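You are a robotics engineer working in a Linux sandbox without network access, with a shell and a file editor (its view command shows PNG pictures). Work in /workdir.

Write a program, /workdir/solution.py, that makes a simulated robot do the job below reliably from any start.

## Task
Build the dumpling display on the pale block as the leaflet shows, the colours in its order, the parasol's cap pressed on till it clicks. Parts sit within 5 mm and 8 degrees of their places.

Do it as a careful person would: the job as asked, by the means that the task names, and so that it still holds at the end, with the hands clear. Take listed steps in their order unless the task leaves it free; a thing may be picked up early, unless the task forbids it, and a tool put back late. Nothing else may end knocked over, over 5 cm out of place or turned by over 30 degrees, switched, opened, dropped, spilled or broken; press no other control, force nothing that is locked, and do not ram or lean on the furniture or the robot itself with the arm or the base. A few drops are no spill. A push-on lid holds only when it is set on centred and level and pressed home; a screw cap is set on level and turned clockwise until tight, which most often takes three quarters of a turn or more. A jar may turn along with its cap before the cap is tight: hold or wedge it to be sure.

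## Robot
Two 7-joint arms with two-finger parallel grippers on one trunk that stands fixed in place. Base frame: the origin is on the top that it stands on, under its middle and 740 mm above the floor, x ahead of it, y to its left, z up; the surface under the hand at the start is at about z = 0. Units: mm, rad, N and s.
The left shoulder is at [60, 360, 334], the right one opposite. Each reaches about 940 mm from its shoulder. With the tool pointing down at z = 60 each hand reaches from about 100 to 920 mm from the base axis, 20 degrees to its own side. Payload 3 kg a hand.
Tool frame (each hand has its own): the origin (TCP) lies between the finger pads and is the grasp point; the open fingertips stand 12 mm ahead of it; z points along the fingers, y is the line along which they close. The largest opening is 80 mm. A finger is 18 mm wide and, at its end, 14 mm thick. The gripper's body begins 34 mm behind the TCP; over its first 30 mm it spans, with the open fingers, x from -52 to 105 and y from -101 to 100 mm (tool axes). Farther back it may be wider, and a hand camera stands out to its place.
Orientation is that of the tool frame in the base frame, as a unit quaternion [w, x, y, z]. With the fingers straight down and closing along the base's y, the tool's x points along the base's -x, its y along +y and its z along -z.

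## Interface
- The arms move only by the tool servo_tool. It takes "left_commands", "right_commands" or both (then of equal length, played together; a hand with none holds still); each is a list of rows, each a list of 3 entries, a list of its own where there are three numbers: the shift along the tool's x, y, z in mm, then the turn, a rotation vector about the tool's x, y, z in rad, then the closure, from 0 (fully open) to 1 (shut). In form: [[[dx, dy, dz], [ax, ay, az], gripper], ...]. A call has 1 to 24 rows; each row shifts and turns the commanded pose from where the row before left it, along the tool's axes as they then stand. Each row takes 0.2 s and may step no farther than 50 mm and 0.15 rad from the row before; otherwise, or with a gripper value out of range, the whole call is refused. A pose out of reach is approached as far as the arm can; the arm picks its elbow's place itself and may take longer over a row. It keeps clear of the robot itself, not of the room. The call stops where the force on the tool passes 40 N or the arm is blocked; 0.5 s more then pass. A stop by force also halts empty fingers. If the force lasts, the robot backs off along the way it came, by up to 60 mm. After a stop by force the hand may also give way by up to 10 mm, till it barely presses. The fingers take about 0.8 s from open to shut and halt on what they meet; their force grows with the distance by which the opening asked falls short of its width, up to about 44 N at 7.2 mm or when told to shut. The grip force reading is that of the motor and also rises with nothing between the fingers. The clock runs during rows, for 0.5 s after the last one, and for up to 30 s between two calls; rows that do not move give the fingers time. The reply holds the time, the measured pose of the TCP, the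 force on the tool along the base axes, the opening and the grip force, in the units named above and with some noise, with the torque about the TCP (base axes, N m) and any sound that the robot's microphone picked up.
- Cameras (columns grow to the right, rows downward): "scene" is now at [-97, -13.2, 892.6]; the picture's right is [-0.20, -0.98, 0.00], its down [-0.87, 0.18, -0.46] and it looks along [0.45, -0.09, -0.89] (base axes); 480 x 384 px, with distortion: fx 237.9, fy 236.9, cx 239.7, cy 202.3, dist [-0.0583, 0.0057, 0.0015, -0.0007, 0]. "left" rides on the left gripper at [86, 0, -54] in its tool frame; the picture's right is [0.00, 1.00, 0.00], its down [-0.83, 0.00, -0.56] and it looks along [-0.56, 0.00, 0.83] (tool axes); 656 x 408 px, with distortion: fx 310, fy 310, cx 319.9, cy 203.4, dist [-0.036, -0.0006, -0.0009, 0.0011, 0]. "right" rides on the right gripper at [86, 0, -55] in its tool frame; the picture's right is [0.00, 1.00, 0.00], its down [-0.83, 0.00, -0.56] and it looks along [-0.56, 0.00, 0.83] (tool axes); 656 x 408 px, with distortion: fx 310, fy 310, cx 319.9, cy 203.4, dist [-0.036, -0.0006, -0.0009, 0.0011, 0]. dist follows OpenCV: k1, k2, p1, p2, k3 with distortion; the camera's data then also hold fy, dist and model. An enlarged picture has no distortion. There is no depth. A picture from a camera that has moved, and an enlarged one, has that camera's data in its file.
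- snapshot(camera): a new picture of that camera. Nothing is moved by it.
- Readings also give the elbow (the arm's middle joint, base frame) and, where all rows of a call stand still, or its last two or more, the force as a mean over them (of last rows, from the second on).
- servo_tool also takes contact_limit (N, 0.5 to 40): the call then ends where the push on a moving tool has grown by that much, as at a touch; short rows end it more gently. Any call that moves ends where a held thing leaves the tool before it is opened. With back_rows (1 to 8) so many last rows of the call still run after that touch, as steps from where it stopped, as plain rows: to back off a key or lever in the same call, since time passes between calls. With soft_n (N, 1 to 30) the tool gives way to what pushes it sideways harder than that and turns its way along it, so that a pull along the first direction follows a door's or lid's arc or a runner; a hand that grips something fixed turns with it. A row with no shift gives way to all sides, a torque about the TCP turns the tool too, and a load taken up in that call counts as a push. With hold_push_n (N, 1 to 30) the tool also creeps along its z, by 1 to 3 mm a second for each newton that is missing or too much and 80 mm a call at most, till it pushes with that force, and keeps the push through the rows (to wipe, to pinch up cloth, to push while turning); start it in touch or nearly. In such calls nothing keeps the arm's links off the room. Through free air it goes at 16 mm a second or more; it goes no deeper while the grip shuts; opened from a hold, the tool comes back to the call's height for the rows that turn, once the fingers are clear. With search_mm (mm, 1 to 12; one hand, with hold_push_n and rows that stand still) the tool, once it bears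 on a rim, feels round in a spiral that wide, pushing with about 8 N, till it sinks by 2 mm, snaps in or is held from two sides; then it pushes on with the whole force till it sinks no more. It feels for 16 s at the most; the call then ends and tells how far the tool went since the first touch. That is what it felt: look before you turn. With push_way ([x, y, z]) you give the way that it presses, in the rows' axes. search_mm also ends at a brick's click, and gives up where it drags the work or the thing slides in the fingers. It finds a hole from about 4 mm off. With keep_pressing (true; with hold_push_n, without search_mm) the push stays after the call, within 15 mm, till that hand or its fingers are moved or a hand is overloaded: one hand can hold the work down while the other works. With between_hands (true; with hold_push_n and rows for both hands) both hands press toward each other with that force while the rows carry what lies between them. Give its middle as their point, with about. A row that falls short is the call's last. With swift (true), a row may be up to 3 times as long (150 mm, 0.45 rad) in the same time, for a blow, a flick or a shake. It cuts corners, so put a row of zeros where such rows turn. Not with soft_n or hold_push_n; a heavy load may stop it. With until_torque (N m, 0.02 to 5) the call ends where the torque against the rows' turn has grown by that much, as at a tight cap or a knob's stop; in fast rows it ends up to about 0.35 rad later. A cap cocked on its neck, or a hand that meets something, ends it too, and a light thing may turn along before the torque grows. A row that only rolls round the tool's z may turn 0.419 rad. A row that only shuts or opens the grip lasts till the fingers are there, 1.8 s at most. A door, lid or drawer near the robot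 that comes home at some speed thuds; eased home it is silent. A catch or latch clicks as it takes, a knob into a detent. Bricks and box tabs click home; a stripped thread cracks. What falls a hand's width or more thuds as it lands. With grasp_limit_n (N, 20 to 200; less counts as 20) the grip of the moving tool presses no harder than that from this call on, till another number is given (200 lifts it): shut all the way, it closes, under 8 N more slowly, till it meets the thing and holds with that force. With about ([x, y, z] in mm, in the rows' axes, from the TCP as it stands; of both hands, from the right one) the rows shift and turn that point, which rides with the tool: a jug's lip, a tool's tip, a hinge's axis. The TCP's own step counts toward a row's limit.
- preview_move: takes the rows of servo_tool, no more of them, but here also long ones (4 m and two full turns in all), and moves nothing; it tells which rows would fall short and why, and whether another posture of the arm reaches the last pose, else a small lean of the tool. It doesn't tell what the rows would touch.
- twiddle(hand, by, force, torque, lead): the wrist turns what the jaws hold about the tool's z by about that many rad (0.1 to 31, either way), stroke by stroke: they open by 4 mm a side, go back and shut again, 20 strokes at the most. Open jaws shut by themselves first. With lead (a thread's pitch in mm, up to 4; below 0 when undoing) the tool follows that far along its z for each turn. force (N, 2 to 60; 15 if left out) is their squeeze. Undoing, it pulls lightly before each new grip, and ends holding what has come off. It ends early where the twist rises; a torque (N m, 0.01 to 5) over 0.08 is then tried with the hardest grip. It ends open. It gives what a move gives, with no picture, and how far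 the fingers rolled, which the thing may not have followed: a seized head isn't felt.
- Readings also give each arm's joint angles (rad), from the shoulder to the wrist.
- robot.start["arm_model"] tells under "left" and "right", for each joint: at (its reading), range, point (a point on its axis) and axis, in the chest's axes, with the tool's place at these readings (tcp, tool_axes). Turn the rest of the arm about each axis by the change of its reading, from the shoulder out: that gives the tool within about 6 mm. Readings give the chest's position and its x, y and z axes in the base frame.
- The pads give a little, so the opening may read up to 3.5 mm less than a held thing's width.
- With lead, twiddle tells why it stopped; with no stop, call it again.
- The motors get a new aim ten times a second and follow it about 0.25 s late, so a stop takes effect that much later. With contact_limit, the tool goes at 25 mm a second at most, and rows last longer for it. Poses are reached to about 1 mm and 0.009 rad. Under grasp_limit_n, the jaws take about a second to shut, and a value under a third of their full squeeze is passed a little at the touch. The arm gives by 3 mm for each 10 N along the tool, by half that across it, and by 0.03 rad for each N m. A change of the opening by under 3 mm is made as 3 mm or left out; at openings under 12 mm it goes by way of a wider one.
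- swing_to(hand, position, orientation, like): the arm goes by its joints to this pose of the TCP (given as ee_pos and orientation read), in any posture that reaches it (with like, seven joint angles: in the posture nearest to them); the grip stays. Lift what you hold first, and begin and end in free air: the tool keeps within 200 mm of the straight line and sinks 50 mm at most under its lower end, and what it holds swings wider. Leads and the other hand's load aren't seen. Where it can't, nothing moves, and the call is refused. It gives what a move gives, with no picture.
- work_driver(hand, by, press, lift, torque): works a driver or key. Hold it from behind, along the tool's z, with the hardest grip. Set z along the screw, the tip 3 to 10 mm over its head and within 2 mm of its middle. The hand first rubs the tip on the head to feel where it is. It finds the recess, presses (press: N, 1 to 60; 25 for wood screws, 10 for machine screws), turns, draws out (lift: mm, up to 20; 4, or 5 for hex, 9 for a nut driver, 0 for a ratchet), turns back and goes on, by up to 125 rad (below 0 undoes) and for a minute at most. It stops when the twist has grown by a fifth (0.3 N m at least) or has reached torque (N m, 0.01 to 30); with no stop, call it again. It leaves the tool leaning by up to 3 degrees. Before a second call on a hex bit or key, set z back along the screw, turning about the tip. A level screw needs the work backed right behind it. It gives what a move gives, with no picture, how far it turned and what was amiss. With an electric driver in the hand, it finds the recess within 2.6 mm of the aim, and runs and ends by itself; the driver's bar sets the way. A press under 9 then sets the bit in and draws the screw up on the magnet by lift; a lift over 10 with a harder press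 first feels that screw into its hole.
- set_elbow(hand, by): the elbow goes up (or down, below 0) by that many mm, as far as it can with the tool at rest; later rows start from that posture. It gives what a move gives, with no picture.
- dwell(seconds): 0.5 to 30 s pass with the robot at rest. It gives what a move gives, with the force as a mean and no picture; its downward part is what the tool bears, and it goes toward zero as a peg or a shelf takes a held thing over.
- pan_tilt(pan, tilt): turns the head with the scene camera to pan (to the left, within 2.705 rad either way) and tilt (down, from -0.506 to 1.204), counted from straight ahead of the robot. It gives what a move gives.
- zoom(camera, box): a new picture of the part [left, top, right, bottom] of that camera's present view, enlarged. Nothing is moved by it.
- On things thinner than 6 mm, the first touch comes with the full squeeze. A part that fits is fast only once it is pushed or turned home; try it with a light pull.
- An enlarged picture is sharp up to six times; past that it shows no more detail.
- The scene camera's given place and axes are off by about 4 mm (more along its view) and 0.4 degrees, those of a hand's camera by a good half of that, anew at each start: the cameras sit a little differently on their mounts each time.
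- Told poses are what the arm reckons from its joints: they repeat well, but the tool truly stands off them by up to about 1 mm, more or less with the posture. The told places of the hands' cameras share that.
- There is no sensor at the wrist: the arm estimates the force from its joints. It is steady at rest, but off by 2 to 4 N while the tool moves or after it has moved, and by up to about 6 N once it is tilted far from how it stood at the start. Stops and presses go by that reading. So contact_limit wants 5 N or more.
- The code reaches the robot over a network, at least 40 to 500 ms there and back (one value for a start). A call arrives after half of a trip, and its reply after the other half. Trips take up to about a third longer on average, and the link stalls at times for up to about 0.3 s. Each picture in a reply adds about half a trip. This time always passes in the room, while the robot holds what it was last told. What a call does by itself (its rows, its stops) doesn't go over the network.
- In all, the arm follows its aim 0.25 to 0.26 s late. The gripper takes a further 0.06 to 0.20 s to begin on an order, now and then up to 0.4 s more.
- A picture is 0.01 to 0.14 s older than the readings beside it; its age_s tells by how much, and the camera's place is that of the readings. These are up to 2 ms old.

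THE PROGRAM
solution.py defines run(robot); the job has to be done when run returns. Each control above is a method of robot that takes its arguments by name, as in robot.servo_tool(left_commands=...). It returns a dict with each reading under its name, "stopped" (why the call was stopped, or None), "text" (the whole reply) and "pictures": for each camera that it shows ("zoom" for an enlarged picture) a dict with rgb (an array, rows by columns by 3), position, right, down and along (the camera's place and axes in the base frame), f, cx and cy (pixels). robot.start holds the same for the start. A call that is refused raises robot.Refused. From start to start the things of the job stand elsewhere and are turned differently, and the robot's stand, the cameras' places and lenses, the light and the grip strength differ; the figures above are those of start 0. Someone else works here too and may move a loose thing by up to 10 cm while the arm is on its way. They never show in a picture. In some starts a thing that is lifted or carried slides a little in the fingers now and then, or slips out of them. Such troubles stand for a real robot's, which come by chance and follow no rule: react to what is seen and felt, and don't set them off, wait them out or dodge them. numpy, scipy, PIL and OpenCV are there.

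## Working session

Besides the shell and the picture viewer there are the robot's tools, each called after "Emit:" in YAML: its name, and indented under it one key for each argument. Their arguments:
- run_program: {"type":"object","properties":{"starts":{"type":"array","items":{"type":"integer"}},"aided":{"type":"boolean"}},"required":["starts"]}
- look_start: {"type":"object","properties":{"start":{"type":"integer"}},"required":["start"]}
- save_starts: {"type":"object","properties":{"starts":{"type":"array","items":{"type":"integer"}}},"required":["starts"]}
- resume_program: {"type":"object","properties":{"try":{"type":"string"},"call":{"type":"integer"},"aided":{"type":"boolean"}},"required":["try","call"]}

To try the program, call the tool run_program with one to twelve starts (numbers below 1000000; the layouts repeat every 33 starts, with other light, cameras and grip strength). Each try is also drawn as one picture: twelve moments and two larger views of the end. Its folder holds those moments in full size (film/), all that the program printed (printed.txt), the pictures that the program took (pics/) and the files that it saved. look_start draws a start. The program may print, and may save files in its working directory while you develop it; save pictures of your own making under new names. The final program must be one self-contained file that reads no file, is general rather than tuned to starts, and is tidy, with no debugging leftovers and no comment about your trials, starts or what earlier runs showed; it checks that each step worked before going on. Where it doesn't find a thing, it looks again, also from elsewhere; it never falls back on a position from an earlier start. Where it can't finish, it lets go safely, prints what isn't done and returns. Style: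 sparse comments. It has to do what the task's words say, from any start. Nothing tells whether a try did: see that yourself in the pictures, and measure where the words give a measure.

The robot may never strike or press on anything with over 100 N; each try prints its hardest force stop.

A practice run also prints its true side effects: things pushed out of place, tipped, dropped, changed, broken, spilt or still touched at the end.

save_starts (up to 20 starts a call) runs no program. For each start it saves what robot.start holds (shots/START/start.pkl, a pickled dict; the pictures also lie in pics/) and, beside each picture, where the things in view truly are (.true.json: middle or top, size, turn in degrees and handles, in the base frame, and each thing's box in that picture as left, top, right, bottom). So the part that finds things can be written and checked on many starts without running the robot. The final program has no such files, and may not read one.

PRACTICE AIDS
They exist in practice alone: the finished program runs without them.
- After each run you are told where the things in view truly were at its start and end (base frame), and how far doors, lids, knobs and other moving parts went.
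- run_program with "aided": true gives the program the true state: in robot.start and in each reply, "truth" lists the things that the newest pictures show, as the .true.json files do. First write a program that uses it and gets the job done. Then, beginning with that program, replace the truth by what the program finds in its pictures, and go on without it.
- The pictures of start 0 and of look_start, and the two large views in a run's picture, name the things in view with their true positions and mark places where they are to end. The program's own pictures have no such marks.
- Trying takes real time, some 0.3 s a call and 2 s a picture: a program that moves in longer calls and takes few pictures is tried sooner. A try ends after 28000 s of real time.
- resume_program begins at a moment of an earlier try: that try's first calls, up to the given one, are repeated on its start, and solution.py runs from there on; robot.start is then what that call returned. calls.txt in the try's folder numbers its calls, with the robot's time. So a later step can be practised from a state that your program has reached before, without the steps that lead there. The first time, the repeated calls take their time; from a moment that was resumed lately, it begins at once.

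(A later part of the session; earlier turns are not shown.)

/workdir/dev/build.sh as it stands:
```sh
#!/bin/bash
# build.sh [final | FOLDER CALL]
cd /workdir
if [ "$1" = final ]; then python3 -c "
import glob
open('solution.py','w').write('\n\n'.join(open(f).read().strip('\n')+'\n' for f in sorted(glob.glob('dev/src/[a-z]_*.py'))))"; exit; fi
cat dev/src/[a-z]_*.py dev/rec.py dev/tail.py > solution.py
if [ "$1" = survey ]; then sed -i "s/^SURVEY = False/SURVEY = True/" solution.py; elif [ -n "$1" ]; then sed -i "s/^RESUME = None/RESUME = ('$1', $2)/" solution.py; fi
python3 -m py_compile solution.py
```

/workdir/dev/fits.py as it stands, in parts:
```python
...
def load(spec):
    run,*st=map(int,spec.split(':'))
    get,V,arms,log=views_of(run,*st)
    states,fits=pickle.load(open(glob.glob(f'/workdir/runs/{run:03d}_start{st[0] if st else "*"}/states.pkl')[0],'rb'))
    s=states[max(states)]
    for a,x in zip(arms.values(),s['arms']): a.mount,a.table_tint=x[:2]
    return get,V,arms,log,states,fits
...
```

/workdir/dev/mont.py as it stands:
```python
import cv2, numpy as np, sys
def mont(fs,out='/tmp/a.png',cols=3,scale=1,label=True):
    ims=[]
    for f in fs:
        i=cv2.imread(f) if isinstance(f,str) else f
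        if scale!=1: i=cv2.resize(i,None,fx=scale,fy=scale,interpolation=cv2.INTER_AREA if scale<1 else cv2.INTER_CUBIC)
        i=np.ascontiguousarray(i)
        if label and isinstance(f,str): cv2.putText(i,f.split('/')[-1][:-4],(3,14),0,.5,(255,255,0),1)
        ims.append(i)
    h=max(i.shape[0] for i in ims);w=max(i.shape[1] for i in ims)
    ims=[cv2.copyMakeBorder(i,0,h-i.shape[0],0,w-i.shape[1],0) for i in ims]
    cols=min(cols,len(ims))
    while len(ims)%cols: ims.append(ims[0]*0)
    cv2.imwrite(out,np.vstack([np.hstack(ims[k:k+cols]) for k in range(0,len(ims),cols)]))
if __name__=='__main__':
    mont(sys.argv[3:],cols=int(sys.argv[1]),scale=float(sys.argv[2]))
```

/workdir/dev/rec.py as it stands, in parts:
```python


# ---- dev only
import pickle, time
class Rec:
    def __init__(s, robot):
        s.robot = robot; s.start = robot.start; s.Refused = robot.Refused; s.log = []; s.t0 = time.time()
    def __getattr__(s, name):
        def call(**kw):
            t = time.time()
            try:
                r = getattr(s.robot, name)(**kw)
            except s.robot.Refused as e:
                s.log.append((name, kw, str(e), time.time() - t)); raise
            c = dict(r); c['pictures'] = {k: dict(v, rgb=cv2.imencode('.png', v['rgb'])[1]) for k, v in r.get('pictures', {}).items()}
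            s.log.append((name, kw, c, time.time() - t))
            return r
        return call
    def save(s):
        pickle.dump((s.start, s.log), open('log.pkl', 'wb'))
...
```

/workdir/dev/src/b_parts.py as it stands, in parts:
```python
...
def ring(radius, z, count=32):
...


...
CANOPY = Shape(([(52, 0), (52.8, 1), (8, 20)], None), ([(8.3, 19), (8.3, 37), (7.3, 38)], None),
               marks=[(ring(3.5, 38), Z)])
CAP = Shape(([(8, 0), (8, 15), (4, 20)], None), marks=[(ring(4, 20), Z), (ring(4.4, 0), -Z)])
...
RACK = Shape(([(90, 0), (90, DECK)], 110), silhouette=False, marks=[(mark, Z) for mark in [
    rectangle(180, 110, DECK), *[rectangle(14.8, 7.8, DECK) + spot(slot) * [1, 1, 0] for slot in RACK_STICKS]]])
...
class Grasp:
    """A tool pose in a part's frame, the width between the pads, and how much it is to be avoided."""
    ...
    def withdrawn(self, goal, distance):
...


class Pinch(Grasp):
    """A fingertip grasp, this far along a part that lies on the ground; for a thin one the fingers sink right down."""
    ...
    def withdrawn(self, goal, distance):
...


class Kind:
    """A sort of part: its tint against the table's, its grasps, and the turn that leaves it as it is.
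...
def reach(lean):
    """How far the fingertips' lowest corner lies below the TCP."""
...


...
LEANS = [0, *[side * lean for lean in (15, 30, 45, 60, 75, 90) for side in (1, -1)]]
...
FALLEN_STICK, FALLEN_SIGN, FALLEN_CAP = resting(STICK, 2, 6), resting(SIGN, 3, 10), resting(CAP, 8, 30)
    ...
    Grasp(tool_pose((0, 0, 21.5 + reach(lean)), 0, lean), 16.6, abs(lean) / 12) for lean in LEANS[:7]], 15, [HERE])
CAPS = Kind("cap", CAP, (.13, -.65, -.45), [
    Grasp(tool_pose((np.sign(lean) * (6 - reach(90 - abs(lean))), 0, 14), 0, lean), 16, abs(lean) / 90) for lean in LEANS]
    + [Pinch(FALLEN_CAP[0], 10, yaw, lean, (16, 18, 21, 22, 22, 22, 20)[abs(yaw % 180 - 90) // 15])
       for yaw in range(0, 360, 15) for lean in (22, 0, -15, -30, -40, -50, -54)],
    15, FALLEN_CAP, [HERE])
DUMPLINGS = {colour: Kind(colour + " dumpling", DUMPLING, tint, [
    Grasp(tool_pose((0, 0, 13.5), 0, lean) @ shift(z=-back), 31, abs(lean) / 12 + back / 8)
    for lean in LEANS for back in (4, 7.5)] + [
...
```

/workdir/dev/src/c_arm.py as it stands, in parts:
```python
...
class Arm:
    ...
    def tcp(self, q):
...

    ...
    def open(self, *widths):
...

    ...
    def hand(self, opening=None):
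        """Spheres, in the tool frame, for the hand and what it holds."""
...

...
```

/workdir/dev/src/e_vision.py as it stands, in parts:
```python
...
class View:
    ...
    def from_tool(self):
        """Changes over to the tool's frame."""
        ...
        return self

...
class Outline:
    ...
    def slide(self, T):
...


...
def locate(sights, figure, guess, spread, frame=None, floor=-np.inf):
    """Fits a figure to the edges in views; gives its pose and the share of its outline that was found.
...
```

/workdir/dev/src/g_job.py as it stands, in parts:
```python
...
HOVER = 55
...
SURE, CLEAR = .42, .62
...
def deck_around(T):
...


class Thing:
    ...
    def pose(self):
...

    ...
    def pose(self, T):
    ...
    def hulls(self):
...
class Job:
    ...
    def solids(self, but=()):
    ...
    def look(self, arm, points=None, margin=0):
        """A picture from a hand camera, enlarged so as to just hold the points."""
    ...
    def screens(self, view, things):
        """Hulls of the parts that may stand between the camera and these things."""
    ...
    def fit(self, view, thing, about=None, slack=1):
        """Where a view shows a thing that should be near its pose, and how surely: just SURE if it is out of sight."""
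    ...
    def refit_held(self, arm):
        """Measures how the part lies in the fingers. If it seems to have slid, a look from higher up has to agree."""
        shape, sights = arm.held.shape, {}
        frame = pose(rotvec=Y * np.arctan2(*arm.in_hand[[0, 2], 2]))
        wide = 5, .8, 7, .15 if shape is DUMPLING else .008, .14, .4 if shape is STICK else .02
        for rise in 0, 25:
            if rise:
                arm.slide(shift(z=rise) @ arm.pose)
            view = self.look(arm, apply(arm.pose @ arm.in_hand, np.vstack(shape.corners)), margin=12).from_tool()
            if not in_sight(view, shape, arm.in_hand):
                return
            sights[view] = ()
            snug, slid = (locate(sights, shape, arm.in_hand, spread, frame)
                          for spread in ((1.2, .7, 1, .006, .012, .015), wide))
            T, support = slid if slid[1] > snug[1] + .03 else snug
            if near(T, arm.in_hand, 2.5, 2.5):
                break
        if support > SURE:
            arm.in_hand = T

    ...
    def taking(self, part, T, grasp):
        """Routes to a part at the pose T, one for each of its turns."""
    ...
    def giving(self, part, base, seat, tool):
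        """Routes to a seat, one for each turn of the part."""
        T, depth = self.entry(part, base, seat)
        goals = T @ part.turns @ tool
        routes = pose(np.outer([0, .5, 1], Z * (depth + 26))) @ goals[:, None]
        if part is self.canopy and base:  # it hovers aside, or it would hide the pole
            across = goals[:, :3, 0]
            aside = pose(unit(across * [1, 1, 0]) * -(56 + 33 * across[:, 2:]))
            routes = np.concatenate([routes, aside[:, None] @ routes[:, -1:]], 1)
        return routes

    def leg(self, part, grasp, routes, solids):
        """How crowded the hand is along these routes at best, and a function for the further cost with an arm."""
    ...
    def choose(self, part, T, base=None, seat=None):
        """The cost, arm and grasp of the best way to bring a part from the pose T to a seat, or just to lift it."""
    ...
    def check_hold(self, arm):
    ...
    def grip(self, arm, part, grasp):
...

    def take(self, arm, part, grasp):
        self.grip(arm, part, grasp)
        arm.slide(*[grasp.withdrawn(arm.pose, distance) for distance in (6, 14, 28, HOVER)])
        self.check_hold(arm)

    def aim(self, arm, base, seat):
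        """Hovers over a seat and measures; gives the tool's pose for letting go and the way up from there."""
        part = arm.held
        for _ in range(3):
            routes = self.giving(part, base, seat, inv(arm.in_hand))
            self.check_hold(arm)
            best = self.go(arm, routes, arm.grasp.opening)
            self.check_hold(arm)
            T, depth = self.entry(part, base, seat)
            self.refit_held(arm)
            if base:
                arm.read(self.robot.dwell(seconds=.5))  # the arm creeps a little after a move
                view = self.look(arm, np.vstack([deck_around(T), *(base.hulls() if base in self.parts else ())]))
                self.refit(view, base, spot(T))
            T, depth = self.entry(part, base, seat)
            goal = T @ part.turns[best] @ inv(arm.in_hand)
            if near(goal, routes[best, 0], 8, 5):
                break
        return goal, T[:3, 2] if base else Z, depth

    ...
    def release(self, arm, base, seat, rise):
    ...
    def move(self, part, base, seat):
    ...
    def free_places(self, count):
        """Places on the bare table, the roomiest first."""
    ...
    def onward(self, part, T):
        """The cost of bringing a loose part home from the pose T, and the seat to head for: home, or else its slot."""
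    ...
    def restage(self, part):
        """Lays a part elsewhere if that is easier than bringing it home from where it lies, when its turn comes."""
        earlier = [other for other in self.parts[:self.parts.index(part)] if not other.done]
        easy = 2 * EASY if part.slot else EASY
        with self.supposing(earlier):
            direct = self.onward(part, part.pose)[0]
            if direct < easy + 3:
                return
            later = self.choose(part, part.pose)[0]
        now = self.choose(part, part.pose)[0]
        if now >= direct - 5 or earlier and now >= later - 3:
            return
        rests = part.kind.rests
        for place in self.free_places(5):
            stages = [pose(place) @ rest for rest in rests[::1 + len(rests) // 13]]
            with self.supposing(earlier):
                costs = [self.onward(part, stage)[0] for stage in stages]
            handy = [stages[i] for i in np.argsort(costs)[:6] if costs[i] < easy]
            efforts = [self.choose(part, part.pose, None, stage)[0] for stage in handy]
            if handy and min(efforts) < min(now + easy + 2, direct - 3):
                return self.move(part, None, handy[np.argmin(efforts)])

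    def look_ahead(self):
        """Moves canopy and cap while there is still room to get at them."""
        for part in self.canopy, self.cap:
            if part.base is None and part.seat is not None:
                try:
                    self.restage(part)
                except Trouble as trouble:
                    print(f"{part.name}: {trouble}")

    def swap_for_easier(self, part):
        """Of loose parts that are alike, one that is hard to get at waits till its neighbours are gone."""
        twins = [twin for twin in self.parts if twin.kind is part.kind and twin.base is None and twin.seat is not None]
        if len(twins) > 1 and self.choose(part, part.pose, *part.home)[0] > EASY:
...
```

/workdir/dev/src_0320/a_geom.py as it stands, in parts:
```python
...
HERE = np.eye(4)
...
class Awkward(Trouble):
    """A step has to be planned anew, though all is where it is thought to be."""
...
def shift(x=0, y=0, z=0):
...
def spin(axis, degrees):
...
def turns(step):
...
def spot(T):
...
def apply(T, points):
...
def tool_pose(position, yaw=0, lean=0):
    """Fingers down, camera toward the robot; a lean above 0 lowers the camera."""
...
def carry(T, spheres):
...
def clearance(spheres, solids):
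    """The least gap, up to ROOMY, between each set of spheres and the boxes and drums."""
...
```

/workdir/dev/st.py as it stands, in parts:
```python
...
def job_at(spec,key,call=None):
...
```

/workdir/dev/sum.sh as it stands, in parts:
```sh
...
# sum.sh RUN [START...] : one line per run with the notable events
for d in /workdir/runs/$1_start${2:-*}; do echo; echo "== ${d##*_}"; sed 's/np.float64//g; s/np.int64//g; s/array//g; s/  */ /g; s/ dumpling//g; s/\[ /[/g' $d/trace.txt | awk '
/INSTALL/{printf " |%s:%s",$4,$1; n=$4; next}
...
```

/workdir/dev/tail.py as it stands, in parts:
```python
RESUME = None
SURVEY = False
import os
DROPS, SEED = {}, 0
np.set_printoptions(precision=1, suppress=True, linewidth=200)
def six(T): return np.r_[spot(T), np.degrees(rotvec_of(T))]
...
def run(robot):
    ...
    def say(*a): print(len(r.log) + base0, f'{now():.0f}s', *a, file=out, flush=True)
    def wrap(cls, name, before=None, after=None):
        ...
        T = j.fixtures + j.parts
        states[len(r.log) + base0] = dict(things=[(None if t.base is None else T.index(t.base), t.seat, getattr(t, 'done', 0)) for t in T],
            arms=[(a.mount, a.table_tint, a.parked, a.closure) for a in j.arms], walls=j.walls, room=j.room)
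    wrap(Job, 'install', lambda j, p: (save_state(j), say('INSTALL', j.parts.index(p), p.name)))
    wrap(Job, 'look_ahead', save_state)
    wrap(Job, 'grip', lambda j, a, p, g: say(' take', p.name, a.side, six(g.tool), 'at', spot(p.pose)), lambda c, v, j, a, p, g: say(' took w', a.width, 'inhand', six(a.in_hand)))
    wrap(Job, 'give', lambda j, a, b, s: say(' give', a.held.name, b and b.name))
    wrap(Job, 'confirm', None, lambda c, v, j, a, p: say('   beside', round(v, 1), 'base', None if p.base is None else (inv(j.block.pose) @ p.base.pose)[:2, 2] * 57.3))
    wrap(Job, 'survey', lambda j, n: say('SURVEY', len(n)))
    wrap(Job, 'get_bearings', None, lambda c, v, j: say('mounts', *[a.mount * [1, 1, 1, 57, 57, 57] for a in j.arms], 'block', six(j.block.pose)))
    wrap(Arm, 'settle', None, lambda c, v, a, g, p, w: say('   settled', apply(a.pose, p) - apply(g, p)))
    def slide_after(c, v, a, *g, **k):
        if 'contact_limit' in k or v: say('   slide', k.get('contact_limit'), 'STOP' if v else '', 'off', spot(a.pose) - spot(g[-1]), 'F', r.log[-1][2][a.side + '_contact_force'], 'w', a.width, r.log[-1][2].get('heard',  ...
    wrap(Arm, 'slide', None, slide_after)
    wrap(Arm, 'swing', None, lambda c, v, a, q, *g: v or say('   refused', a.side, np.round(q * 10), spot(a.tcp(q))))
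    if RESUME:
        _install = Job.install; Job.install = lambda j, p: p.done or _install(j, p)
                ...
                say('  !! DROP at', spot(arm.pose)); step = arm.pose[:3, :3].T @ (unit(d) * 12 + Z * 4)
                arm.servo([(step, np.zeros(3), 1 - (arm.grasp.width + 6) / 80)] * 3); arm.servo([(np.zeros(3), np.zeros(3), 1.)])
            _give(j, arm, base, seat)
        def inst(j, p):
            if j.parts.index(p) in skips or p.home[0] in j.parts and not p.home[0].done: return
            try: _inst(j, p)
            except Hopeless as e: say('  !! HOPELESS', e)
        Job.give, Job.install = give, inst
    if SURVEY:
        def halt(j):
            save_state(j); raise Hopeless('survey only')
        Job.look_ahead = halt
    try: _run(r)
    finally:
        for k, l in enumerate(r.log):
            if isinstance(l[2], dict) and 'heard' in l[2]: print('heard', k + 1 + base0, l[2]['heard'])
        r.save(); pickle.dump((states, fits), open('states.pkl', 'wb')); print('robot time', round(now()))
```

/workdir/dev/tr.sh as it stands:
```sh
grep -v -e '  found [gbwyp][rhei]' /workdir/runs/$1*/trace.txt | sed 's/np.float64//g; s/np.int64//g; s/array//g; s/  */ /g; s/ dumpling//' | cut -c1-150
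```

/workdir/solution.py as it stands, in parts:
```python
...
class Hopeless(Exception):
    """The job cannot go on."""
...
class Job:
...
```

View /tmp/o.png

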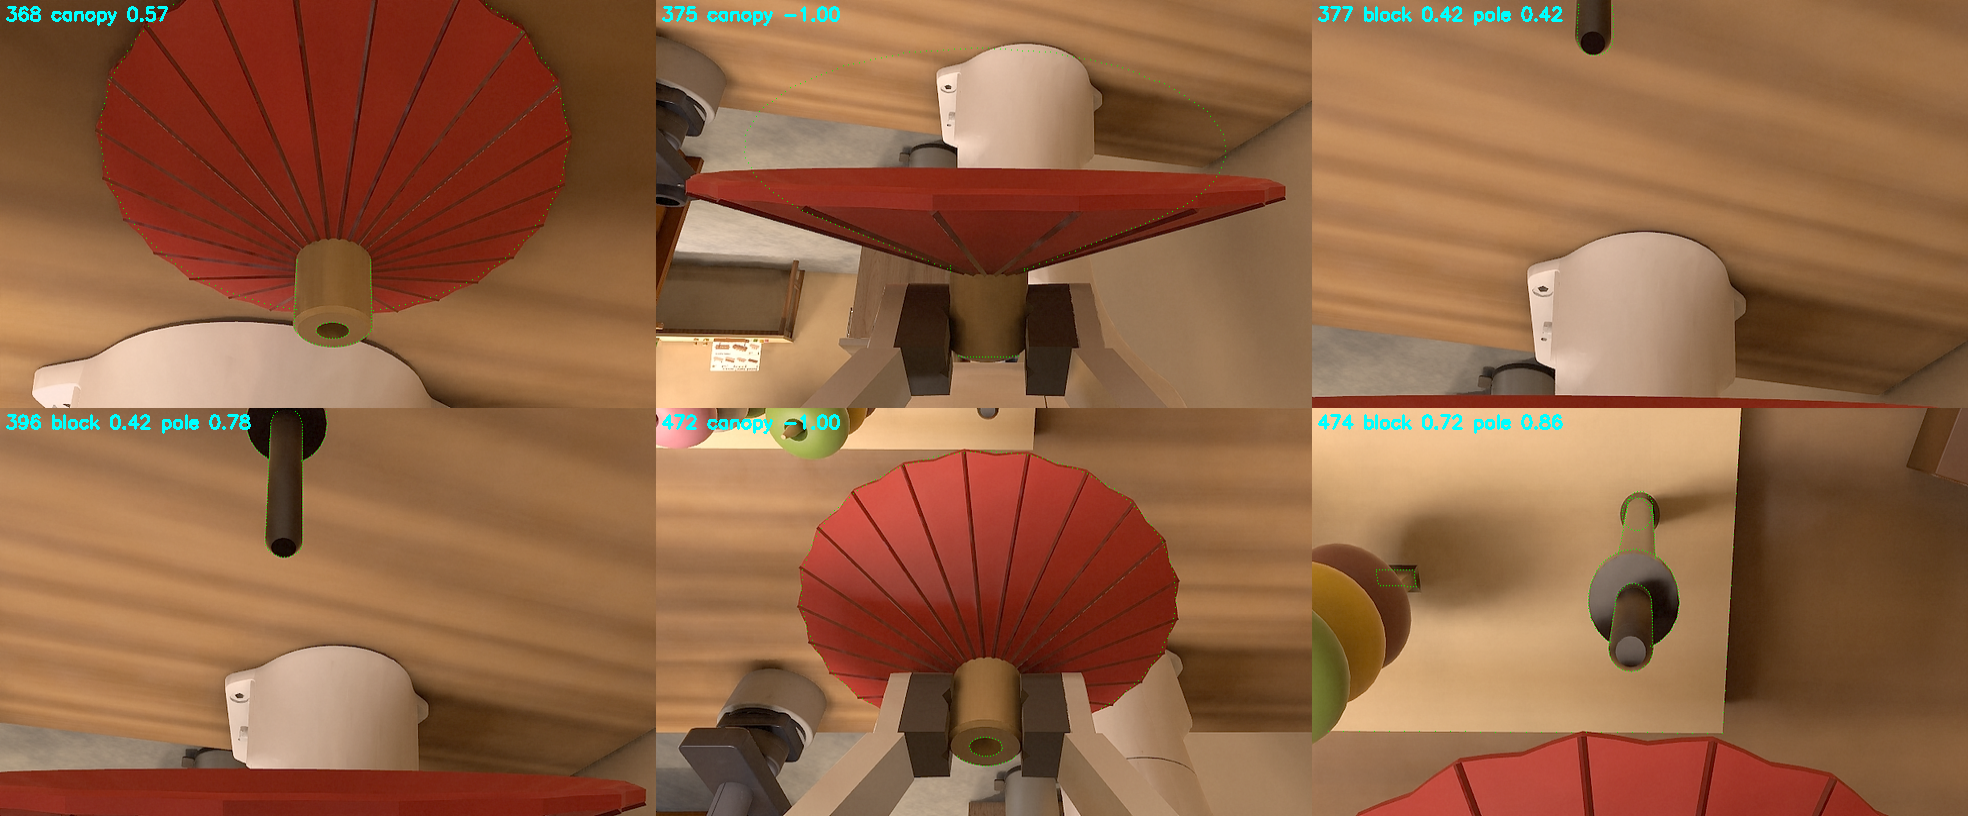

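```bash
cd /workdir; python3 - <<'E'
from dev.st import *
s0,log=pickle.load(open('runs/039_start33/log.pkl','rb'))[:2]
for i in range(369,380):
    n,k,r,t=log[i-1][:4]
    if isinstance(r,dict) and 'right_ee_pos' in r and n!='zoom':
        print(i,n,r['t'],r['left_ee_pos'],r['left_contact_force'],r['left_wrist_torque'],r['left_gripper_width'],r['left_grip_force'],r['stopped'],r.get('heard',''))
j=job_at('39:33',363,371); a=j.arms[0]
c=j.canopy; c.seat=None; a.held=c; a.in_hand=pose([18.2,-.3,31.3],np.radians([0,-149.8,-.3]))
sph=carry(a.in_hand,CANOPY.spheres)
qs=[np.array(log[i-1][2]['left_joint angles']) for i in (371,372,373,374) if 'left_joint angles' in log[i-1][2]]
for q0,q1 in zip(qs,qs[1:]):
    q=np.linspace(q0,q1,12); T=a.tcp(q)
    print(np.c_[spot(T@a.in_hand),clearance(carry(T,sph),j.solids())].round(0).tolist())
E
```

```text
369 servo_tool 642.0 [192.6, -359.1, 36.5] [0.9, -0.4, 0.1] [-0.06, -0.02, 0.05] 28.9 0.1 None 
370 servo_tool 643.1 [192.7, -359.0, 36.6] [0.9, -0.7, 0.6] [-0.04, -0.01, 0.04] 16.3 38.7 None 
371 servo_tool 644.8 [192.9, -358.9, 92.9] [1.5, -1.2, 1.1] [-0.09, -0.32, -0.1] 15.9 37.6 None 
372 swing_to 646.6 [340.2, -257.4, 256.3] [0.1, -1.2, -0.4] [0.01, -0.13, -0.13] 15.9 37.4 None 
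374 servo_tool 648.5 [340.1, -257.0, 281.1] [-0.5, 0.1, 0.5] [-0.04, -0.14, -0.01] 15.9 38.3 None 
376 dwell 650.9 [340.4, -257.2, 281.6] [-0.3, -0.1, 1.0] [-0.03, -0.16, -0.02] 15.9 38.1 None 
378 servo_tool 652.9 [378.4, -247.3, 236.1] [-0.8, -0.1, 0.3] [0.06, -0.25, 0.03] 15.9 37.9 None 
379 servo_tool 655.5 [378.4, -247.9, 217.6] [0.7, -0.4, 2.5] [0.04, -0.16, -0.06] 15.9 38.2 stopped in row 10 (left hand): the force on the tool changed by as much as was asked; the commanded pose now lies on the row's line, as far along as the tool got 
[[193.0, -359.0, 56.0, 2.0], [209.0, -350.0, 66.0, 19.0], [224.0, -342.0, 78.0, 30.0], [239.0, -333.0, 90.0, 30.0], [254.0, -324.0, 103.0, 30.0], [268.0, -315.0, 118.0, 30.0], [282.0, -306.0, 133.0, 30.0], [295.0, -297.0, 149.0, 30.0], [307.0, -287.0, 165.0, 21.0], [319.0, -277.0, 183.0, 11.0], [330.0, -267.0, 201.0, 7.0], [340.0, -257.0, 219.0, 26.0]]
[[340.0, -257.0, 219.0, 26.0], [340.0, -257.0, 221.0, 28.0], [341.0, -257.0, 224.0, 30.0], [341.0, -257.0, 226.0, 30.0], [341.0, -257.0, 228.0, 30.0], [341.0, -257.0, 231.0, 30.0], [341.0, -257.0, 233.0, 30.0], [341.0, -257.0, 235.0, 30.0], [341.0, -256.0, 238.0, 30.0], [341.0, -256.0, 240.0, 30.0], [341.0, -256.0, 242.0, 30.0], [341.0, -256.0, 245.0, 30.0]]
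```

```bash
cd /workdir; for d in runs/*_start0 runs/*_start33 runs/*_start66; do [ -f $d/trace.txt ] && grep -A7 'take canopy' $d/trace.txt | grep -E 'take|took|held' | sed "s/np.float64//g; s/  */ /g; s|^|$d |" | cut -c1-130 | head -3; done; echo; grep -h 'held d' runs/0[23]*/trace.txt | sed 's/[][]/ /g' | awk '{m=0; for(i=8;i<=10;i++){v=$i<0?-$i:$i; if(v>m)m=v}; if(m>6) print}' | sed 's/  */ /g' | head -30
```

```text
runs/039_start33 364 630s take canopy left [ 0. 0. 36.4 0. 150. 0. ] at [ 193.6 -357.5 0. ]
runs/039_start33 370 643s took w 16.3 inhand [ 18.2 -0.3 31.3 0. -149.8 -0.3]
runs/039_start33 375 648s held d [0. 0. 0.] [ 0. -0. -0.]

119 199s held d 0.3 0.1 10.6 -0.1 -0.3 6.6 
370 614s held d 14.7 -0.1 11.6 -0. 9.2 -0. 
138 220s held d -0.1 -0.2 -0.9 -0. -0.6 6.2 
328 526s held d -15.4 -0.9 -3.1 0.1 -10.2 0.7 
325 658s held d 23.2 -0.4 -54.7 -0.2 -20.1 0.1 
264 453s held d 0.9 0.3 -7.5 0.1 -6.5 -0.1 
274 460s held d -6.8 -0.4 -6.5 0.2 -6.4 0.1 
404 745s held d 13.7 1.2 -12.1 -1.1 7.8 -0.2 
183 243s held d 1.2 -0.3 -0.7 -2.4 -1.7 22.1 
```

```bash
cd /workdir; grep -h 'fit rack' runs/03[2-9]*/trace.txt | awk '{print $5}' | sort | uniq -c | tr '\n' ';'; echo; grep -H 'fit rack' runs/03[2-9]*/trace.txt | sed 's/[][]/ /g' | awk '{x=$7<0?-$7:$7; y=$8<0?-$8:$8; r=$12<0?-$12:$12; if(x>3||y>3||r>0.8) print}' | sed 's/  */ /g; s/runs.//; s/.trace.txt//' | head -30; cat dev/lib.py | head -60
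```

```text
      1 0.40;      2 0.42;      1 0.44;      1 0.46;      1 0.48;      2 0.51;      4 0.52;      4 0.53;      3 0.54;      5 0.55;      5 0.56;      3 0.57;      3 0.58;      3 0.59;      4 0.60;      3 0.61;     11 0.62;      8 0.63;      2 0.64;      9 0.65;      4 0.66;      8 0.67;      4 0.68;      5 0.69;      7 0.70;      8 0.71;      4 0.72;      2 0.73;      6 0.74;      7 0.75;      5 0.76;      3 0.77;      4 0.78;      3 0.79;      1 0.80;      1 0.81;      3 0.82;      1 0.83;      2 0.84;      1 0.85;      1 0.87;      1 0.91;
032_start12:95 194s fit rack 0.62 d 3.2 0.8 -0.2 0. 0. 0.2 
032_start12:120 249s fit rack 0.68 d 3.7 1. -0. 0. 0. 0.5 
032_start12:145 298s fit rack 0.62 d 3.5 0.5 -0.1 0. 0. 0.1 
032_start12:195 390s fit rack 0.69 d 3.3 1.1 -0.3 0. 0. 0.5 
032_start20:266 923s fit rack 0.71 d 0.9 0. -0.4 0. 0. 1. 
032_start27:49 92s fit rack 0.63 d 1.4 -3.2 -0.2 0. 0. -0.2 
032_start27:286 573s fit rack 0.69 d 0. -3.3 -0.1 0. 0. 0.1 
032_start49:52 96s fit rack 0.42 d 3.6 -0.9 -0.2 0. 0. -0.2 
032_start49:135 248s fit rack 0.82 d -1.9 3.1 -0.2 0. 0. -0.1 
import sys,glob,pickle,time,json,types
sys.path.insert(0,'/workdir/dev')
for f in sorted(glob.glob('/workdir/dev/src/[a-z]_*.py')): exec(compile(open(f).read(),f,'exec'))
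from mont import mont
np.set_printoptions(precision=2,suppress=True,linewidth=170)
class Rb:
    def __init__(s,start): s.start=start
def views_of(run,start=None):
    s,log=pickle.load(open(glob.glob(f'/workdir/runs/{run:03d}_start{"*" if start is None else start}/log.pkl')[0],'rb'))[:2]
    arms={k:Arm(Rb(s),k) for k in('left','right')}; V={}
    for i,(n,k,r,t) in enumerate(log):
        if isinstance(r,str): continue
        if 'left_ee_pos' in r:
            for a in arms.values(): a.read(r)
        for c,p in r['pictures'].items():
            V[i+1]=(dict(p,rgb=cv2.imdecode(p['rgb'],1)),k.get('camera'),{k:(a.pose,a.width) for k,a in arms.items()},c)
    def get(i):
        p,cam,st,c=V[i]; a=arms.get(cam)
        if a: a.pose,a.width=st[cam]
        return View(p,a)
    return get,V,arms,log
def show(v,items,k=2,box=None,gamma=.7,mask=False):
    im=(255*(v.rgb[:,:,::-1]/255.)**gamma).astype(np.uint8)
    if mask: im[v.open_parts()<.5]//=2
    im=cv2.resize(im,None,fx=k,fy=k,interpolation=cv2.INTER_CUBIC); U=[]
    for sh,T in items:
        l=Outline(v,sh,T,v.open_parts()); U.append(l.pixels)
        for u in l.pixels: cv2.circle(im,tuple(np.round((u+.5)*k-.5).astype(int)),1 if k>1 else 0,(0,255,0),-1)
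    if box=='auto':
        U=np.vstack(U); 
        if not len(U): return im
        box=[*np.maximum(U.min(0)-25,0),*(U.max(0)+25)]
    if box is not None: b=(np.array(box)*k).astype(int); im=im[b[1]:b[3],b[0]:b[2]]
    return im
def six(T): return np.r_[spot(T),np.degrees(rotvec_of(T))]
def topdown(v,z=10,s=2.4,X0=760,X1=20,Y0=300,Y1=-760):
    y,x=np.meshgrid(np.arange(Y0,Y1,-s),np.arange(X0,X1,-s)); P=np.stack([x,y,x*0+z],-1)
    return v.sample(v.rgb,v.project(P))[:,:,::-1].copy(), (lambda p:(int((Y0-p[1])/s),int((X0-p[0])/s)))
SURV=[4,5,8,10,11,14,17,20,26,28,30]
```

```bash
cd /workdir; cp -r dev/src dev/src_0530; python3 - <<'E'
from dev.ed import *
sub(G,"    def take(self, arm, part, grasp):","    def aim(",'''    def draw_out(self, arm):
        """Stands the part upright, so that it can't wedge in its slot, and sees that the rack stays behind."""
        part, gripped, T = arm.held, arm.pose, arm.pose @ arm.in_hand
        pivot = pose(apply(T, Z * 11))
        upright = pivot @ pose(rotvec=np.cross(T[:3, 2], Z)) @ inv(pivot) @ gripped
        arm.slide(*[shift(z=rise) @ upright for rise in (0, 0, 3, 8, 16, 28)])
        view = self.look(arm, deck_around(T), margin=40)
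        stayed, lifted = (locate({view: self.screens(view, [self.rack])}, RACK, motion @ self.rack.pose,
                                 (2, 2, 2, .025, .025, .02), motion @ pivot)[1] for motion in (HERE, arm.pose @ inv(gripped)))
        if lifted > max(stayed + .08, SURE):
            arm.slide(gripped, step=4, contact_limit=12)
            self.release(arm, *part.slot, HOVER)
            raise Awkward(f"the {part.name} was wedged in the rack")
        arm.slide(shift(z=HOVER) @ upright)

    def lift(self, arm):
        """Lifts a loose part, slantwise if something stands close beside it."""
        rises = np.array([6, 14, 28, HOVER])
        drifts = np.vstack([np.zeros(3), ring(.4, 0, 8)])[:, None] * rises[:, None]
        paths = pose(drifts.reshape(-1, 3)).reshape(9, 4, 4, 4) @ [arm.grasp.withdrawn(arm.pose, rise) for rise in rises]
        room = np.minimum(clearance(carry(paths, arm.hand()), self.solids()), 9).sum(1)
        arm.slide(*paths[room.argmax() if room.max() > room[0] + 6 else 0])

    def take(self, arm, part, grasp):
        in_rack = part.base is self.rack
        self.grip(arm, part, grasp)
        (self.draw_out if in_rack else self.lift)(arm)
        self.check_hold(arm)

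''')
rep(G,'''            T, support = slid if slid[1] > snug[1] + .03 else snug
''','''            T, support = slid if slid[1] > snug[1] + .03 else snug
            if support < SURE:
                tipped = [locate(sights, shape, spin(Y, turn) @ arm.in_hand, wide, frame) for turn in (-32, -18, 18, 32)]
                T, support = max([(T, support), *[(T, share - .1) for T, share in tipped]], key=lambda fit: fit[1])
''')
rep(G,"-(56 + 33 * across[:, 2:]))","-np.interp(across[:, 2:], (-.7, -.5, 0, .7), (15, 33, 56, 79)))")
rep(G,'''                return self.move(part, None, handy[np.argmin(efforts)])
''','''                return self.move(part, None, handy[np.argmin(efforts)])
        if np.isinf(direct) and not earlier:
            self.shunt(part)

    def shunt(self, part):
        """Carries a part, as it lies, to a roomier place, from where there may be more ways."""
        corners = np.vstack(part.hulls())
        foot = np.r_[corners[:, :2].mean(0), corners[:, 2].min()]
        for place, turn in itertools.product(self.free_places(8), turns(90)):
            stage = pose(place) @ turn @ pose(-foot) @ part.pose
            if norm(place - foot) > 60 and np.isfinite(self.choose(part, part.pose, None, stage)[0]):
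                self.move(part, None, stage)
                raise Awkward(f"the {part.name} was hard to get at")
''')
E
python3 - <<'E'
from dev.st import *
import time
j=job_at('39:44',420,436)
c=j.cap; c.base=None; c.seat=shift(529.8,-442.6,0)
def mv(part,base,seat):
    r=j.choose(part,part.pose,base,seat); print(' move',base and base.name,six(seat).round(),r[0],r[1] and r[1].side, r[2] and six(r[2].tool).round()); part.base,part.seat=base,seat
j.move=mv
for k in range(4):
    t=time.time()
    try: j.restage(c); print('home',j.choose(c,c.pose,*c.home)[0],time.time()-t); break
    except Trouble as e: print(e,time.time()-t)
# canopy wide search
get,V,arms,log,states,fits=load('39:33'); a=arms['left']
v=get(373).from_tool(); ih=pose([18.2,-.3,31.3],np.radians([0,-149.8,-.3])); frame=pose(rotvec=Y*np.arctan2(*ih[[0,2],2]))
for turn in (0,-32,-18,18,32):
    T,s=locate({v:()},CANOPY,spin(Y,turn)@ih,(5,.8,7,.008,.14,.02),frame); print(turn,round(s,2),six(T).round(1))
E
```

```text
 move None [ 430. -380.    0.    0.    0.    0.] 11.398997276628428 right [  0.   0.  14.   0. 180.   0.]
the cap was hard to get at 10.959538459777832
 move None [ 510. -340.    0.    0.    0.    0.] 16.8137970714801 right [  0.   0.  14.   0. 180.   0.]
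the cap was hard to get at 4.508874893188477
home inf 0.8235330581665039
0 0.38 [  28.6    0.4   16.7    0.6 -130.6    0.2]
-32 0.3 [ -3.3  -0.2  30.6  -0.9 172.1   0.8]
-18 0.26 [  18.5    0.    25.3   -0.1 -150.2   -0.3]
18 0.63 [  24.4    0.9   26.2    1.3 -128.2    0.1]
32 0.54 [  30.8    0.3   20.1    1.2 -123.8    0.1]
```

```bash
cd /workdir; python3 - <<'E'
from dev.st import *
import time
j=job_at('39:44',420,436)
c=j.cap; c.base=None; c.seat=src=shift(529.8,-442.6,0)
print([ (t.name,six(t.pose)[[0,1,5]].round()) for t in j.fixtures], j.walls)
print(j.free_places(12))
for x in (330,370,410,450,490):
    row=[]
    for y in (-580,-540,-500,-460,-420,-380,-340,-300):
        st=shift(x,y,0); row.append(f'{j.onward(c,st)[0]:5.1f}/{j.choose(c,src,None,st)[0]:5.1f}')
    print(x,*row)
st=shift(430,-380,0)
for g in CAPS.grasps[:13]:
    own=[(st@p,h) for p,h in CAP.solids]
    l=j.leg(c,g,j.taking(c,st,g),j.solids([c])+own); l2=j.leg(c,g,j.giving(c,*c.home,g.tool),j.solids([c]))
    print(six(g.tool).round(),round(l[0],1),[round(l[1](a),1) for a in j.arms],round(l2[0],1),[round(l2[1](a),1) for a in j.arms])
E
```

```text
[('block', array([210., -45., -90.])), ('leaflet', array([479., -46.,  -0.])), ('tray', array([286., 307., -94.])), ('rack', array([ 261., -338.,  -84.]))] (np.float64(597.6925151221217), np.int64(644))
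[[ 430 -380    0]
 [ 510  260    0]
 [ 510  380    0]
 [ 510 -300    0]
 [ 430  460    0]
 [ 310   20    0]
 [ 310 -100    0]
 [ 310  140    0]
 [ 310  460    0]
 [ 190  460    0]
 [ 350 -460    0]
 [ 350 -300    0]]
330   inf/ 19.8   inf/ 12.3   inf/ 14.5   inf/ 16.3   inf/ 17.3   inf/  inf   9.6/ 19.3   inf/ 17.5
370   inf/ 19.7   inf/ 11.4   inf/ 11.5   inf/ 12.2   inf/ 13.1   inf/ 13.6   8.4/ 13.8   8.4/ 13.3
410   inf/ 19.6   inf/ 11.4   inf/ 11.4   inf/ 11.4   inf/ 11.5   inf/ 11.5  13.5/ 11.5   inf/  inf
450   inf/ 19.6   inf/ 11.3   inf/ 11.3   inf/ 11.3   inf/ 11.4   inf/ 11.4   inf/ 11.4   inf/  inf
490   inf/  inf   inf/ 11.5   inf/ 11.2   inf/ 11.2   inf/ 11.3   inf/ 11.3   inf/ 15.3   inf/  inf
[  0.   0.  14.   0. 180.   0.] 3.2 [np.float64(inf), np.float64(1.2)] 0.0 [np.float64(0.9), np.float64(inf)]
[ -6.   0.  14.   0. 165.   0.] inf [np.float64(inf), np.float64(inf)] 0.0 [np.float64(0.5), np.float64(3.9)]
[   6.    0.   14.   -0. -165.   -0.] inf [np.float64(inf), np.float64(inf)] 0.0 [np.float64(0.4), np.float64(3.1)]
[ -8.   0.  14.   0. 150.   0.] inf [np.float64(inf), np.float64(inf)] 0.0 [np.float64(0.7), np.float64(1.2)]
[   8.    0.   14.   -0. -150.   -0.] inf [np.float64(inf), np.float64(inf)] 0.0 [np.float64(0.4), np.float64(0.6)]
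[ -9.   0.  14.   0. 135.   0.] inf [np.float64(inf), np.float64(inf)] 0.0 [np.float64(0.9), np.float64(0.9)]
[   9.    0.   14.   -0. -135.   -0.] inf [np.float64(inf), np.float64(inf)] 0.0 [np.float64(0.4), np.float64(0.3)]
[ -9.   0.  14.   0. 120.   0.] inf [np.float64(inf), np.float64(inf)] 0.0 [np.float64(0.9), np.float64(1.0)]
[   9.    0.   14.   -0. -120.   -0.] inf [np.float64(inf), np.float64(inf)] 0.0 [np.float64(0.4), np.float64(0.3)]
[ -8.   0.  14.   0. 105.   0.] inf [np.float64(inf), np.float64(inf)] 0.8 [np.float64(1.0), np.float64(1.0)]
[   8.    0.   14.   -0. -105.   -0.] inf [np.float64(inf), np.float64(inf)] 0.1 [np.float64(0.7), np.float64(0.2)]
[-6.  0. 14.  0. 90.  0.] inf [np.float64(inf), np.float64(inf)] inf [np.float64(inf), np.float64(inf)]
[  6.   0.  14.  -0. -90.  -0.] inf [np.float64(inf), np.float64(inf)] inf [np.float64(inf), np.float64(inf)]/workdir/dev/src/g_job.py:379: RuntimeWarning: invalid value encountered in subtract
  lambda arm: rate(arm, routes, rough - rough.min(), solids, self.other(arm).parked)[0].min())
```

```bash
cd /workdir; python3 - <<'E'
from dev.ed import *
sub(B,'CAPS = Kind(','DUMPLINGS = ','''CAPS = Kind("cap", CAP, (.13, -.65, -.45), [
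    Grasp(tool_pose((0, 0, 2 + reach(lean)), 0, lean), 16, abs(lean) / 90) for lean in LEANS[:7]] + [
    Grasp(tool_pose((np.sign(lean) * (6 - reach(90 - abs(lean))), 0, 14), 0, lean), 16, abs(lean) / 90)
    for lean in LEANS[5:]] + [
    Pinch(FALLEN_CAP[0], 10, yaw, lean, (16, 18, 21, 22, 22, 22, 20)[abs(yaw % 180 - 90) // 15])
    for yaw in range(0, 360, 15) for lean in (22, 0, -15, -30, -40, -50, -54)], 15, FALLEN_CAP, [HERE])
''')
E
python3 - <<'E'
from dev.st import *
import time
j=job_at('39:44',420,436)
c=j.cap; c.base=None; c.seat=shift(529.8,-442.6,0)
def mv(part,base,seat):
    r=j.choose(part,part.pose,base,seat); print(' move',base and base.name,six(seat).round(),r[0],r[1] and r[1].side, r[2] and six(r[2].tool).round()); part.base,part.seat=base,seat
j.move=mv
for k in range(4):
    t=time.time()
    try: j.restage(c); mv(c,*c.home); print(time.time()-t); break
    except Trouble as e: print(e,time.time()-t)
E
dev/tr.sh 039_start49 | awk '$1>=378' | head -40;  dev/tr.sh 039_start43 | awk '$1>=398' | head -24
```

```text
 move pole [  0.   0. 174.   0.   0.   0.] 4.261699338621292 right [   0.    0.   17.   -0. -135.   -0.]
0.4681532382965088
379 609s fit block 0.42 d [0. 0. 0.] [ 0. 0. -0.]
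379 609s fit pole 0.59 d [ 0.8 -0.3 0.1] [ 0.3 0. -0.4]
379 609s fit canopy 0.61 d [-0. 0.3 0.4] [ 0. -0.1 0. ]
379 609s beside 1.4 base [-0.2 0.3]
380 623s take cap right [ -1.5 9.6 15.5 105.5 96.9 -19.6] at [ 109.7 -445.3 8. ]
384 628s fit cap 0.78 d [-1.1 -0.2 0.2] [ 0. 0. -0.3]
384 628s fit cap 0.36 d [-1.2 -0.2 -0. ] [-0. -0. 0.3]
384 628s fit cap 0.78 d [-1.1 -0.2 0.2] [ 0. 0. -0.3]
385 632s slide 9 off [ 2.4 -2.3 2. ] F [2.3, -2.4, 0.8] w 30.0 
386 633s !! grip the fingers did not get the cap
386 633s INSTALL 19 cap
386 633s take cap right [ -1.4 8.6 15.2 103.6 94.2 -23. ] at [ 108.6 -445.5 8.2]
388 643s fit cap 0.73 d [-0.4 0.4 0.1] [0. 0. 0.1]
388 643s fit cap 0.39 d [-0.4 0.5 -0. ] [0. 0. 0.3]
388 643s fit cap 0.73 d [-0.4 0.4 0.1] [0. 0. 0.1]
389 646s slide 9 off [ 9.1 -6.9 8.9] F [2.2, -2.5, -0.5] w 30.0 
390 647s !! grip the fingers did not get the cap
390 647s take cap right [ -1.5 9.6 15.5 105.5 96.9 -19.6] at [ 108.1 -445.1 8.3]
392 658s fit cap 0.74 d [ 0.3 -0.7 0. ] [0. 0. 0.3]
392 658s fit cap 0.37 d [ 0.3 -0.6 -0.1] [-0. -0. 0.3]
392 658s fit cap 0.74 d [ 0.3 -0.7 0. ] [0. 0. 0.3]
393 662s slide 9 off [ 1.9 -1. 1.6] F [1.5, -2.6, 0.9] w 30.0 
394 663s took w 15.4 inhand [ 1.1 -2.8 20.7 -105.7 -96.9 19.4]
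395 665s give cap None
399 677s held d [-0.1 0.3 1. ] [-0.9 -0.6 0.6]
402 680s settled [ 0.1 -0. 0.3]
403 682s slide 8 STOP off [-0.2 -0.3 2.5] F [0.4, -3.5, 1.8] w 15.4 
406 685s fit cap 0.89 d [-0.3 0.1 0. ] [ 0. 0. -0.3]
406 685s beside 294.7 base None
409 694s take cap left [ -8.8 0. 14. 0. 135. 0. ] at [185. -11.3 8. ]
413 698s fit cap 0.85 d [-0.1 0.2 -0. ] [-0. -0. -0.6]
413 698s fit cap 0.45 d [-2.3 -0.8 -0. ] [0. 0. 0.]
413 698s fit cap 0.85 d [-0.1 0.2 -0. ] [-0. -0. -0.6]
414 701s slide 9 off [-0.1 0.3 0.1] F [0.7, -1.7, -0.7] w 28.3 
415 702s took w 15.4 inhand [ 3.4 -0. 15.9 0.2 -135. 0. ]
416 704s give cap pole
419 709s held d [-0.8 0.3 0.5] [ 0.1 0.2 -0.2]
421 711s fit block 0.42 d [0. 0. 0.] [ 0. 0. -0.]
421 711s fit pole 0.56 d [ 1.1 -0.4 -0.3] [-0.1 -0.3 -0.2]
423 713s settled [ 0.3 -0.1 0.5]
398 733s fit block 0.42 d [0. 0. 0.] [0. 0. 0.]
398 733s fit pole 0.57 d [ 0.3 0.8 -0. ] [ 0. 0.1 -0.4]
398 733s fit canopy 0.55 d [0.5 0.1 0.4] [-0.1 -0. 0. ]
398 733s beside 1.5 base [0. 0.3]
398 733s take cap right [ -2.2 9. 13.9 98.5 76.6 -17.4] at [ 638. -374.6 8. ]
402 752s fit cap 0.96 d [-1.9 -0.7 0. ] [0. 0. 0.4]
402 752s fit cap 0.32 d [-1.9 -0.1 -0. ] [ 0. 0. -8.1]
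402 752s fit cap 0.96 d [-1.9 -0.7 0. ] [0. 0. 0.4]
403 756s slide 9 off [-0.6 0.5 0.1] F [1.4, -1.3, 1.0] w 33.1 
406 760s !! grip the fingers did not get the cap
406 760s INSTALL 19 cap
406 760s SURVEY 1
413 767s fixtures block [359.6 -95.3 -90. ] leaflet [604.3 -97.2 -4.6] tray [408.7 254.5 -90.5] rack [ 379.6 -405. -87.5] ((749.0635979601489), (696))
414 767s found cap (([ 638.9, -373. , 8. ]), ([-0.4, -0.9, 0. ]))
414 767s take cap right [ -8.8 0. 14. 0. 135. 0. ] at [ 638.9 -373. 8. ]
418 778s fit cap 0.91 d [-0.9 0.7 0. ] [ 0. 0. -0.3]
418 778s fit cap 0.44 d [-0.8 1.4 -0. ] [-0. 0. -0.4]
418 778s fit cap 0.91 d [-0.9 0.7 0. ] [ 0. 0. -0.3]
419 783s slide 9 off [ 0.4 -0.7 -0.3] F [2.6, 0.6, 3.0] w 28.1 
420 784s took w 15.2 inhand [ 4.1 -0.8 16.4 0.4 -134.8 -0.1]
421 786s give cap pole
424 793s held d [ 0.6 0.9 -0.5] [-0.2 -0. -0. ]
426 796s fit block 0.42 d [0. 0. 0.] [0. 0. 0.]
426 796s fit pole 0.60 d [1.1 0.2 0.2] [ 0.6 -0.5 0.4]
```

```bash
cd /workdir; python3 - <<'E'
from dev.ed import *
rep('dev/tail.py',"SURVEY = False\n","SURVEY = False\nSTOP = 99\n")
rep('dev/tail.py',"    if SURVEY:\n","""    _inst2 = Job.install
    def inst2(j, p):
        if j.parts.index(p) > STOP: raise Hopeless('stop')
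        _inst2(j, p)
    Job.install = inst2
    if SURVEY:
""")
rep('dev/tail.py',"    wrap(Job, 'survey',","    wrap(Job, 'draw_out', None, lambda c, v, j, a: say('   drawn', r.log[-1][2][a.side + '_contact_force']))\n    wrap(Job, 'survey',")
E
dev/build.sh 039_start53 97; sed -i 's/^STOP = 99/STOP = 3/; s/pose(rotvec=np.cross(T\[:3, 2\], Z))/pose(rotvec=np.cross(T[:3, 2], Z) * len(part.failed))/; s/^        if lifted > max(stayed/        print("rack", stayed, lifted)\n&/' solution.py; grep -n 'len(part.failed))\|print("rack' solution.py
```

```text
1462:        upright = pivot @ pose(rotvec=np.cross(T[:3, 2], Z) * len(part.failed)) @ inv(pivot) @ gripped
1467:        print("rack", stayed, lifted)
```

Emit:
resume_program:
  try: "039_start53"
  call: 97

```text
start 53: the program ran to its end; ended at 189 s after 21 calls; force stops 0; side effects: none; picture: runs/040_start53/film.png
truly, at the start (base frame, mm): bamboo stick middle [440.0, -265.0, 85.0], turned -117.0 degrees; bamboo stick middle [420.0, -306.0, 85.0], turned -117.0 degrees; bamboo stick middle [400.0, -346.0, 85.0], turned -117.0 degrees; bamboo stick middle [380.0, -386.0, 85.0], turned -117.0 degrees; green dumpling middle [304.0, 276.0, 18.0], turned -80.0 degrees; white dumpling middle [415.0, 359.0, 18.0], turned -80.0 degrees; pink dumpling middle [221.0, 387.0, 18.0], turned -80.0 degrees; brown dumpling middle [365.0, 287.0, 18.0], turned -80.0 degrees; yellow dumpling middle [282.0, 398.0, 18.0], turned -80.0 degrees; green dumpling middle [343.0, 409.0, 18.0], turned -80.0 degrees; green dumpling middle [232.0, 326.0, 18.0], turned -80.0 degrees; white dumpling middle [354.0, 348.0, 18.0], turned -80.0 degrees; pink dumpling middle [426.0, 298.0, 18.0], turned -80.0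 degrees; brown dumpling middle [243.0, 265.0, 18.0], turned -80.0 degrees; yellow dumpling middle [404.0, 420.0, 18.0], turned -80.0 degrees; green dumpling middle [293.0, 337.0, 18.0], turned -80.0 degrees
truly, at the end (base frame, mm): bamboo stick middle [362.0, 93.0, 85.0], turned -90.0 degrees; bamboo stick middle [363.0, 38.0, 85.0], turned -90.0 degrees; bamboo stick middle [363.0, -17.0, 85.0], turned -90.0 degrees; bamboo stick middle [362.0, -72.0, 85.0], turned -88.0 degrees; green dumpling middle [304.0, 276.0, 18.0], turned -80.0 degrees; white dumpling middle [415.0, 359.0, 18.0], turned -80.0 degrees; pink dumpling middle [221.0, 387.0, 18.0], turned -80.0 degrees; brown dumpling middle [365.0, 287.0, 18.0], turned -80.0 degrees; yellow dumpling middle [282.0, 398.0, 18.0], turned -80.0 degrees; green dumpling middle [343.0, 409.0, 18.0], turned -80.0 degrees; green dumpling middle [232.0, 326.0, 18.0], turned -80.0 degrees; white dumpling middle [354.0, 348.0, 18.0], turned -80.0 degrees; pink dumpling middle [426.0, 298.0, 18.0], turned -80.0 degrees; brown dumpling middle [243.0, 265.0, 18.0], turned -80.0 degrees; yellow dumpling middle [404.0, 420.0, 18.0], turned -80.0 degrees; green dumpling middle [293.0, 337.0, 18.0], turned -80.0 degrees
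rack 0.7789335812983902 0.3999303508235657
Stopped: stop. Not done: green dumpling, brown dumpling, green dumpling, brown dumpling, white dumpling, yellow dumpling, white dumpling, yellow dumpling, pink dumpling, green dumpling, pink dumpling, green dumpling, sign, pole, canopy, cap
calls 21 real 74 in calls 67
robot time 189
```

```bash
cd /workdir; sed -i 's/np.cross(T\[:3, 2\], Z) \* len(part.failed))/np.cross(T[:3, 2], Z) * (1 if part.failed else -.6))/' solution.py; python3 -m py_compile solution.py
```

```text
(no output)
```

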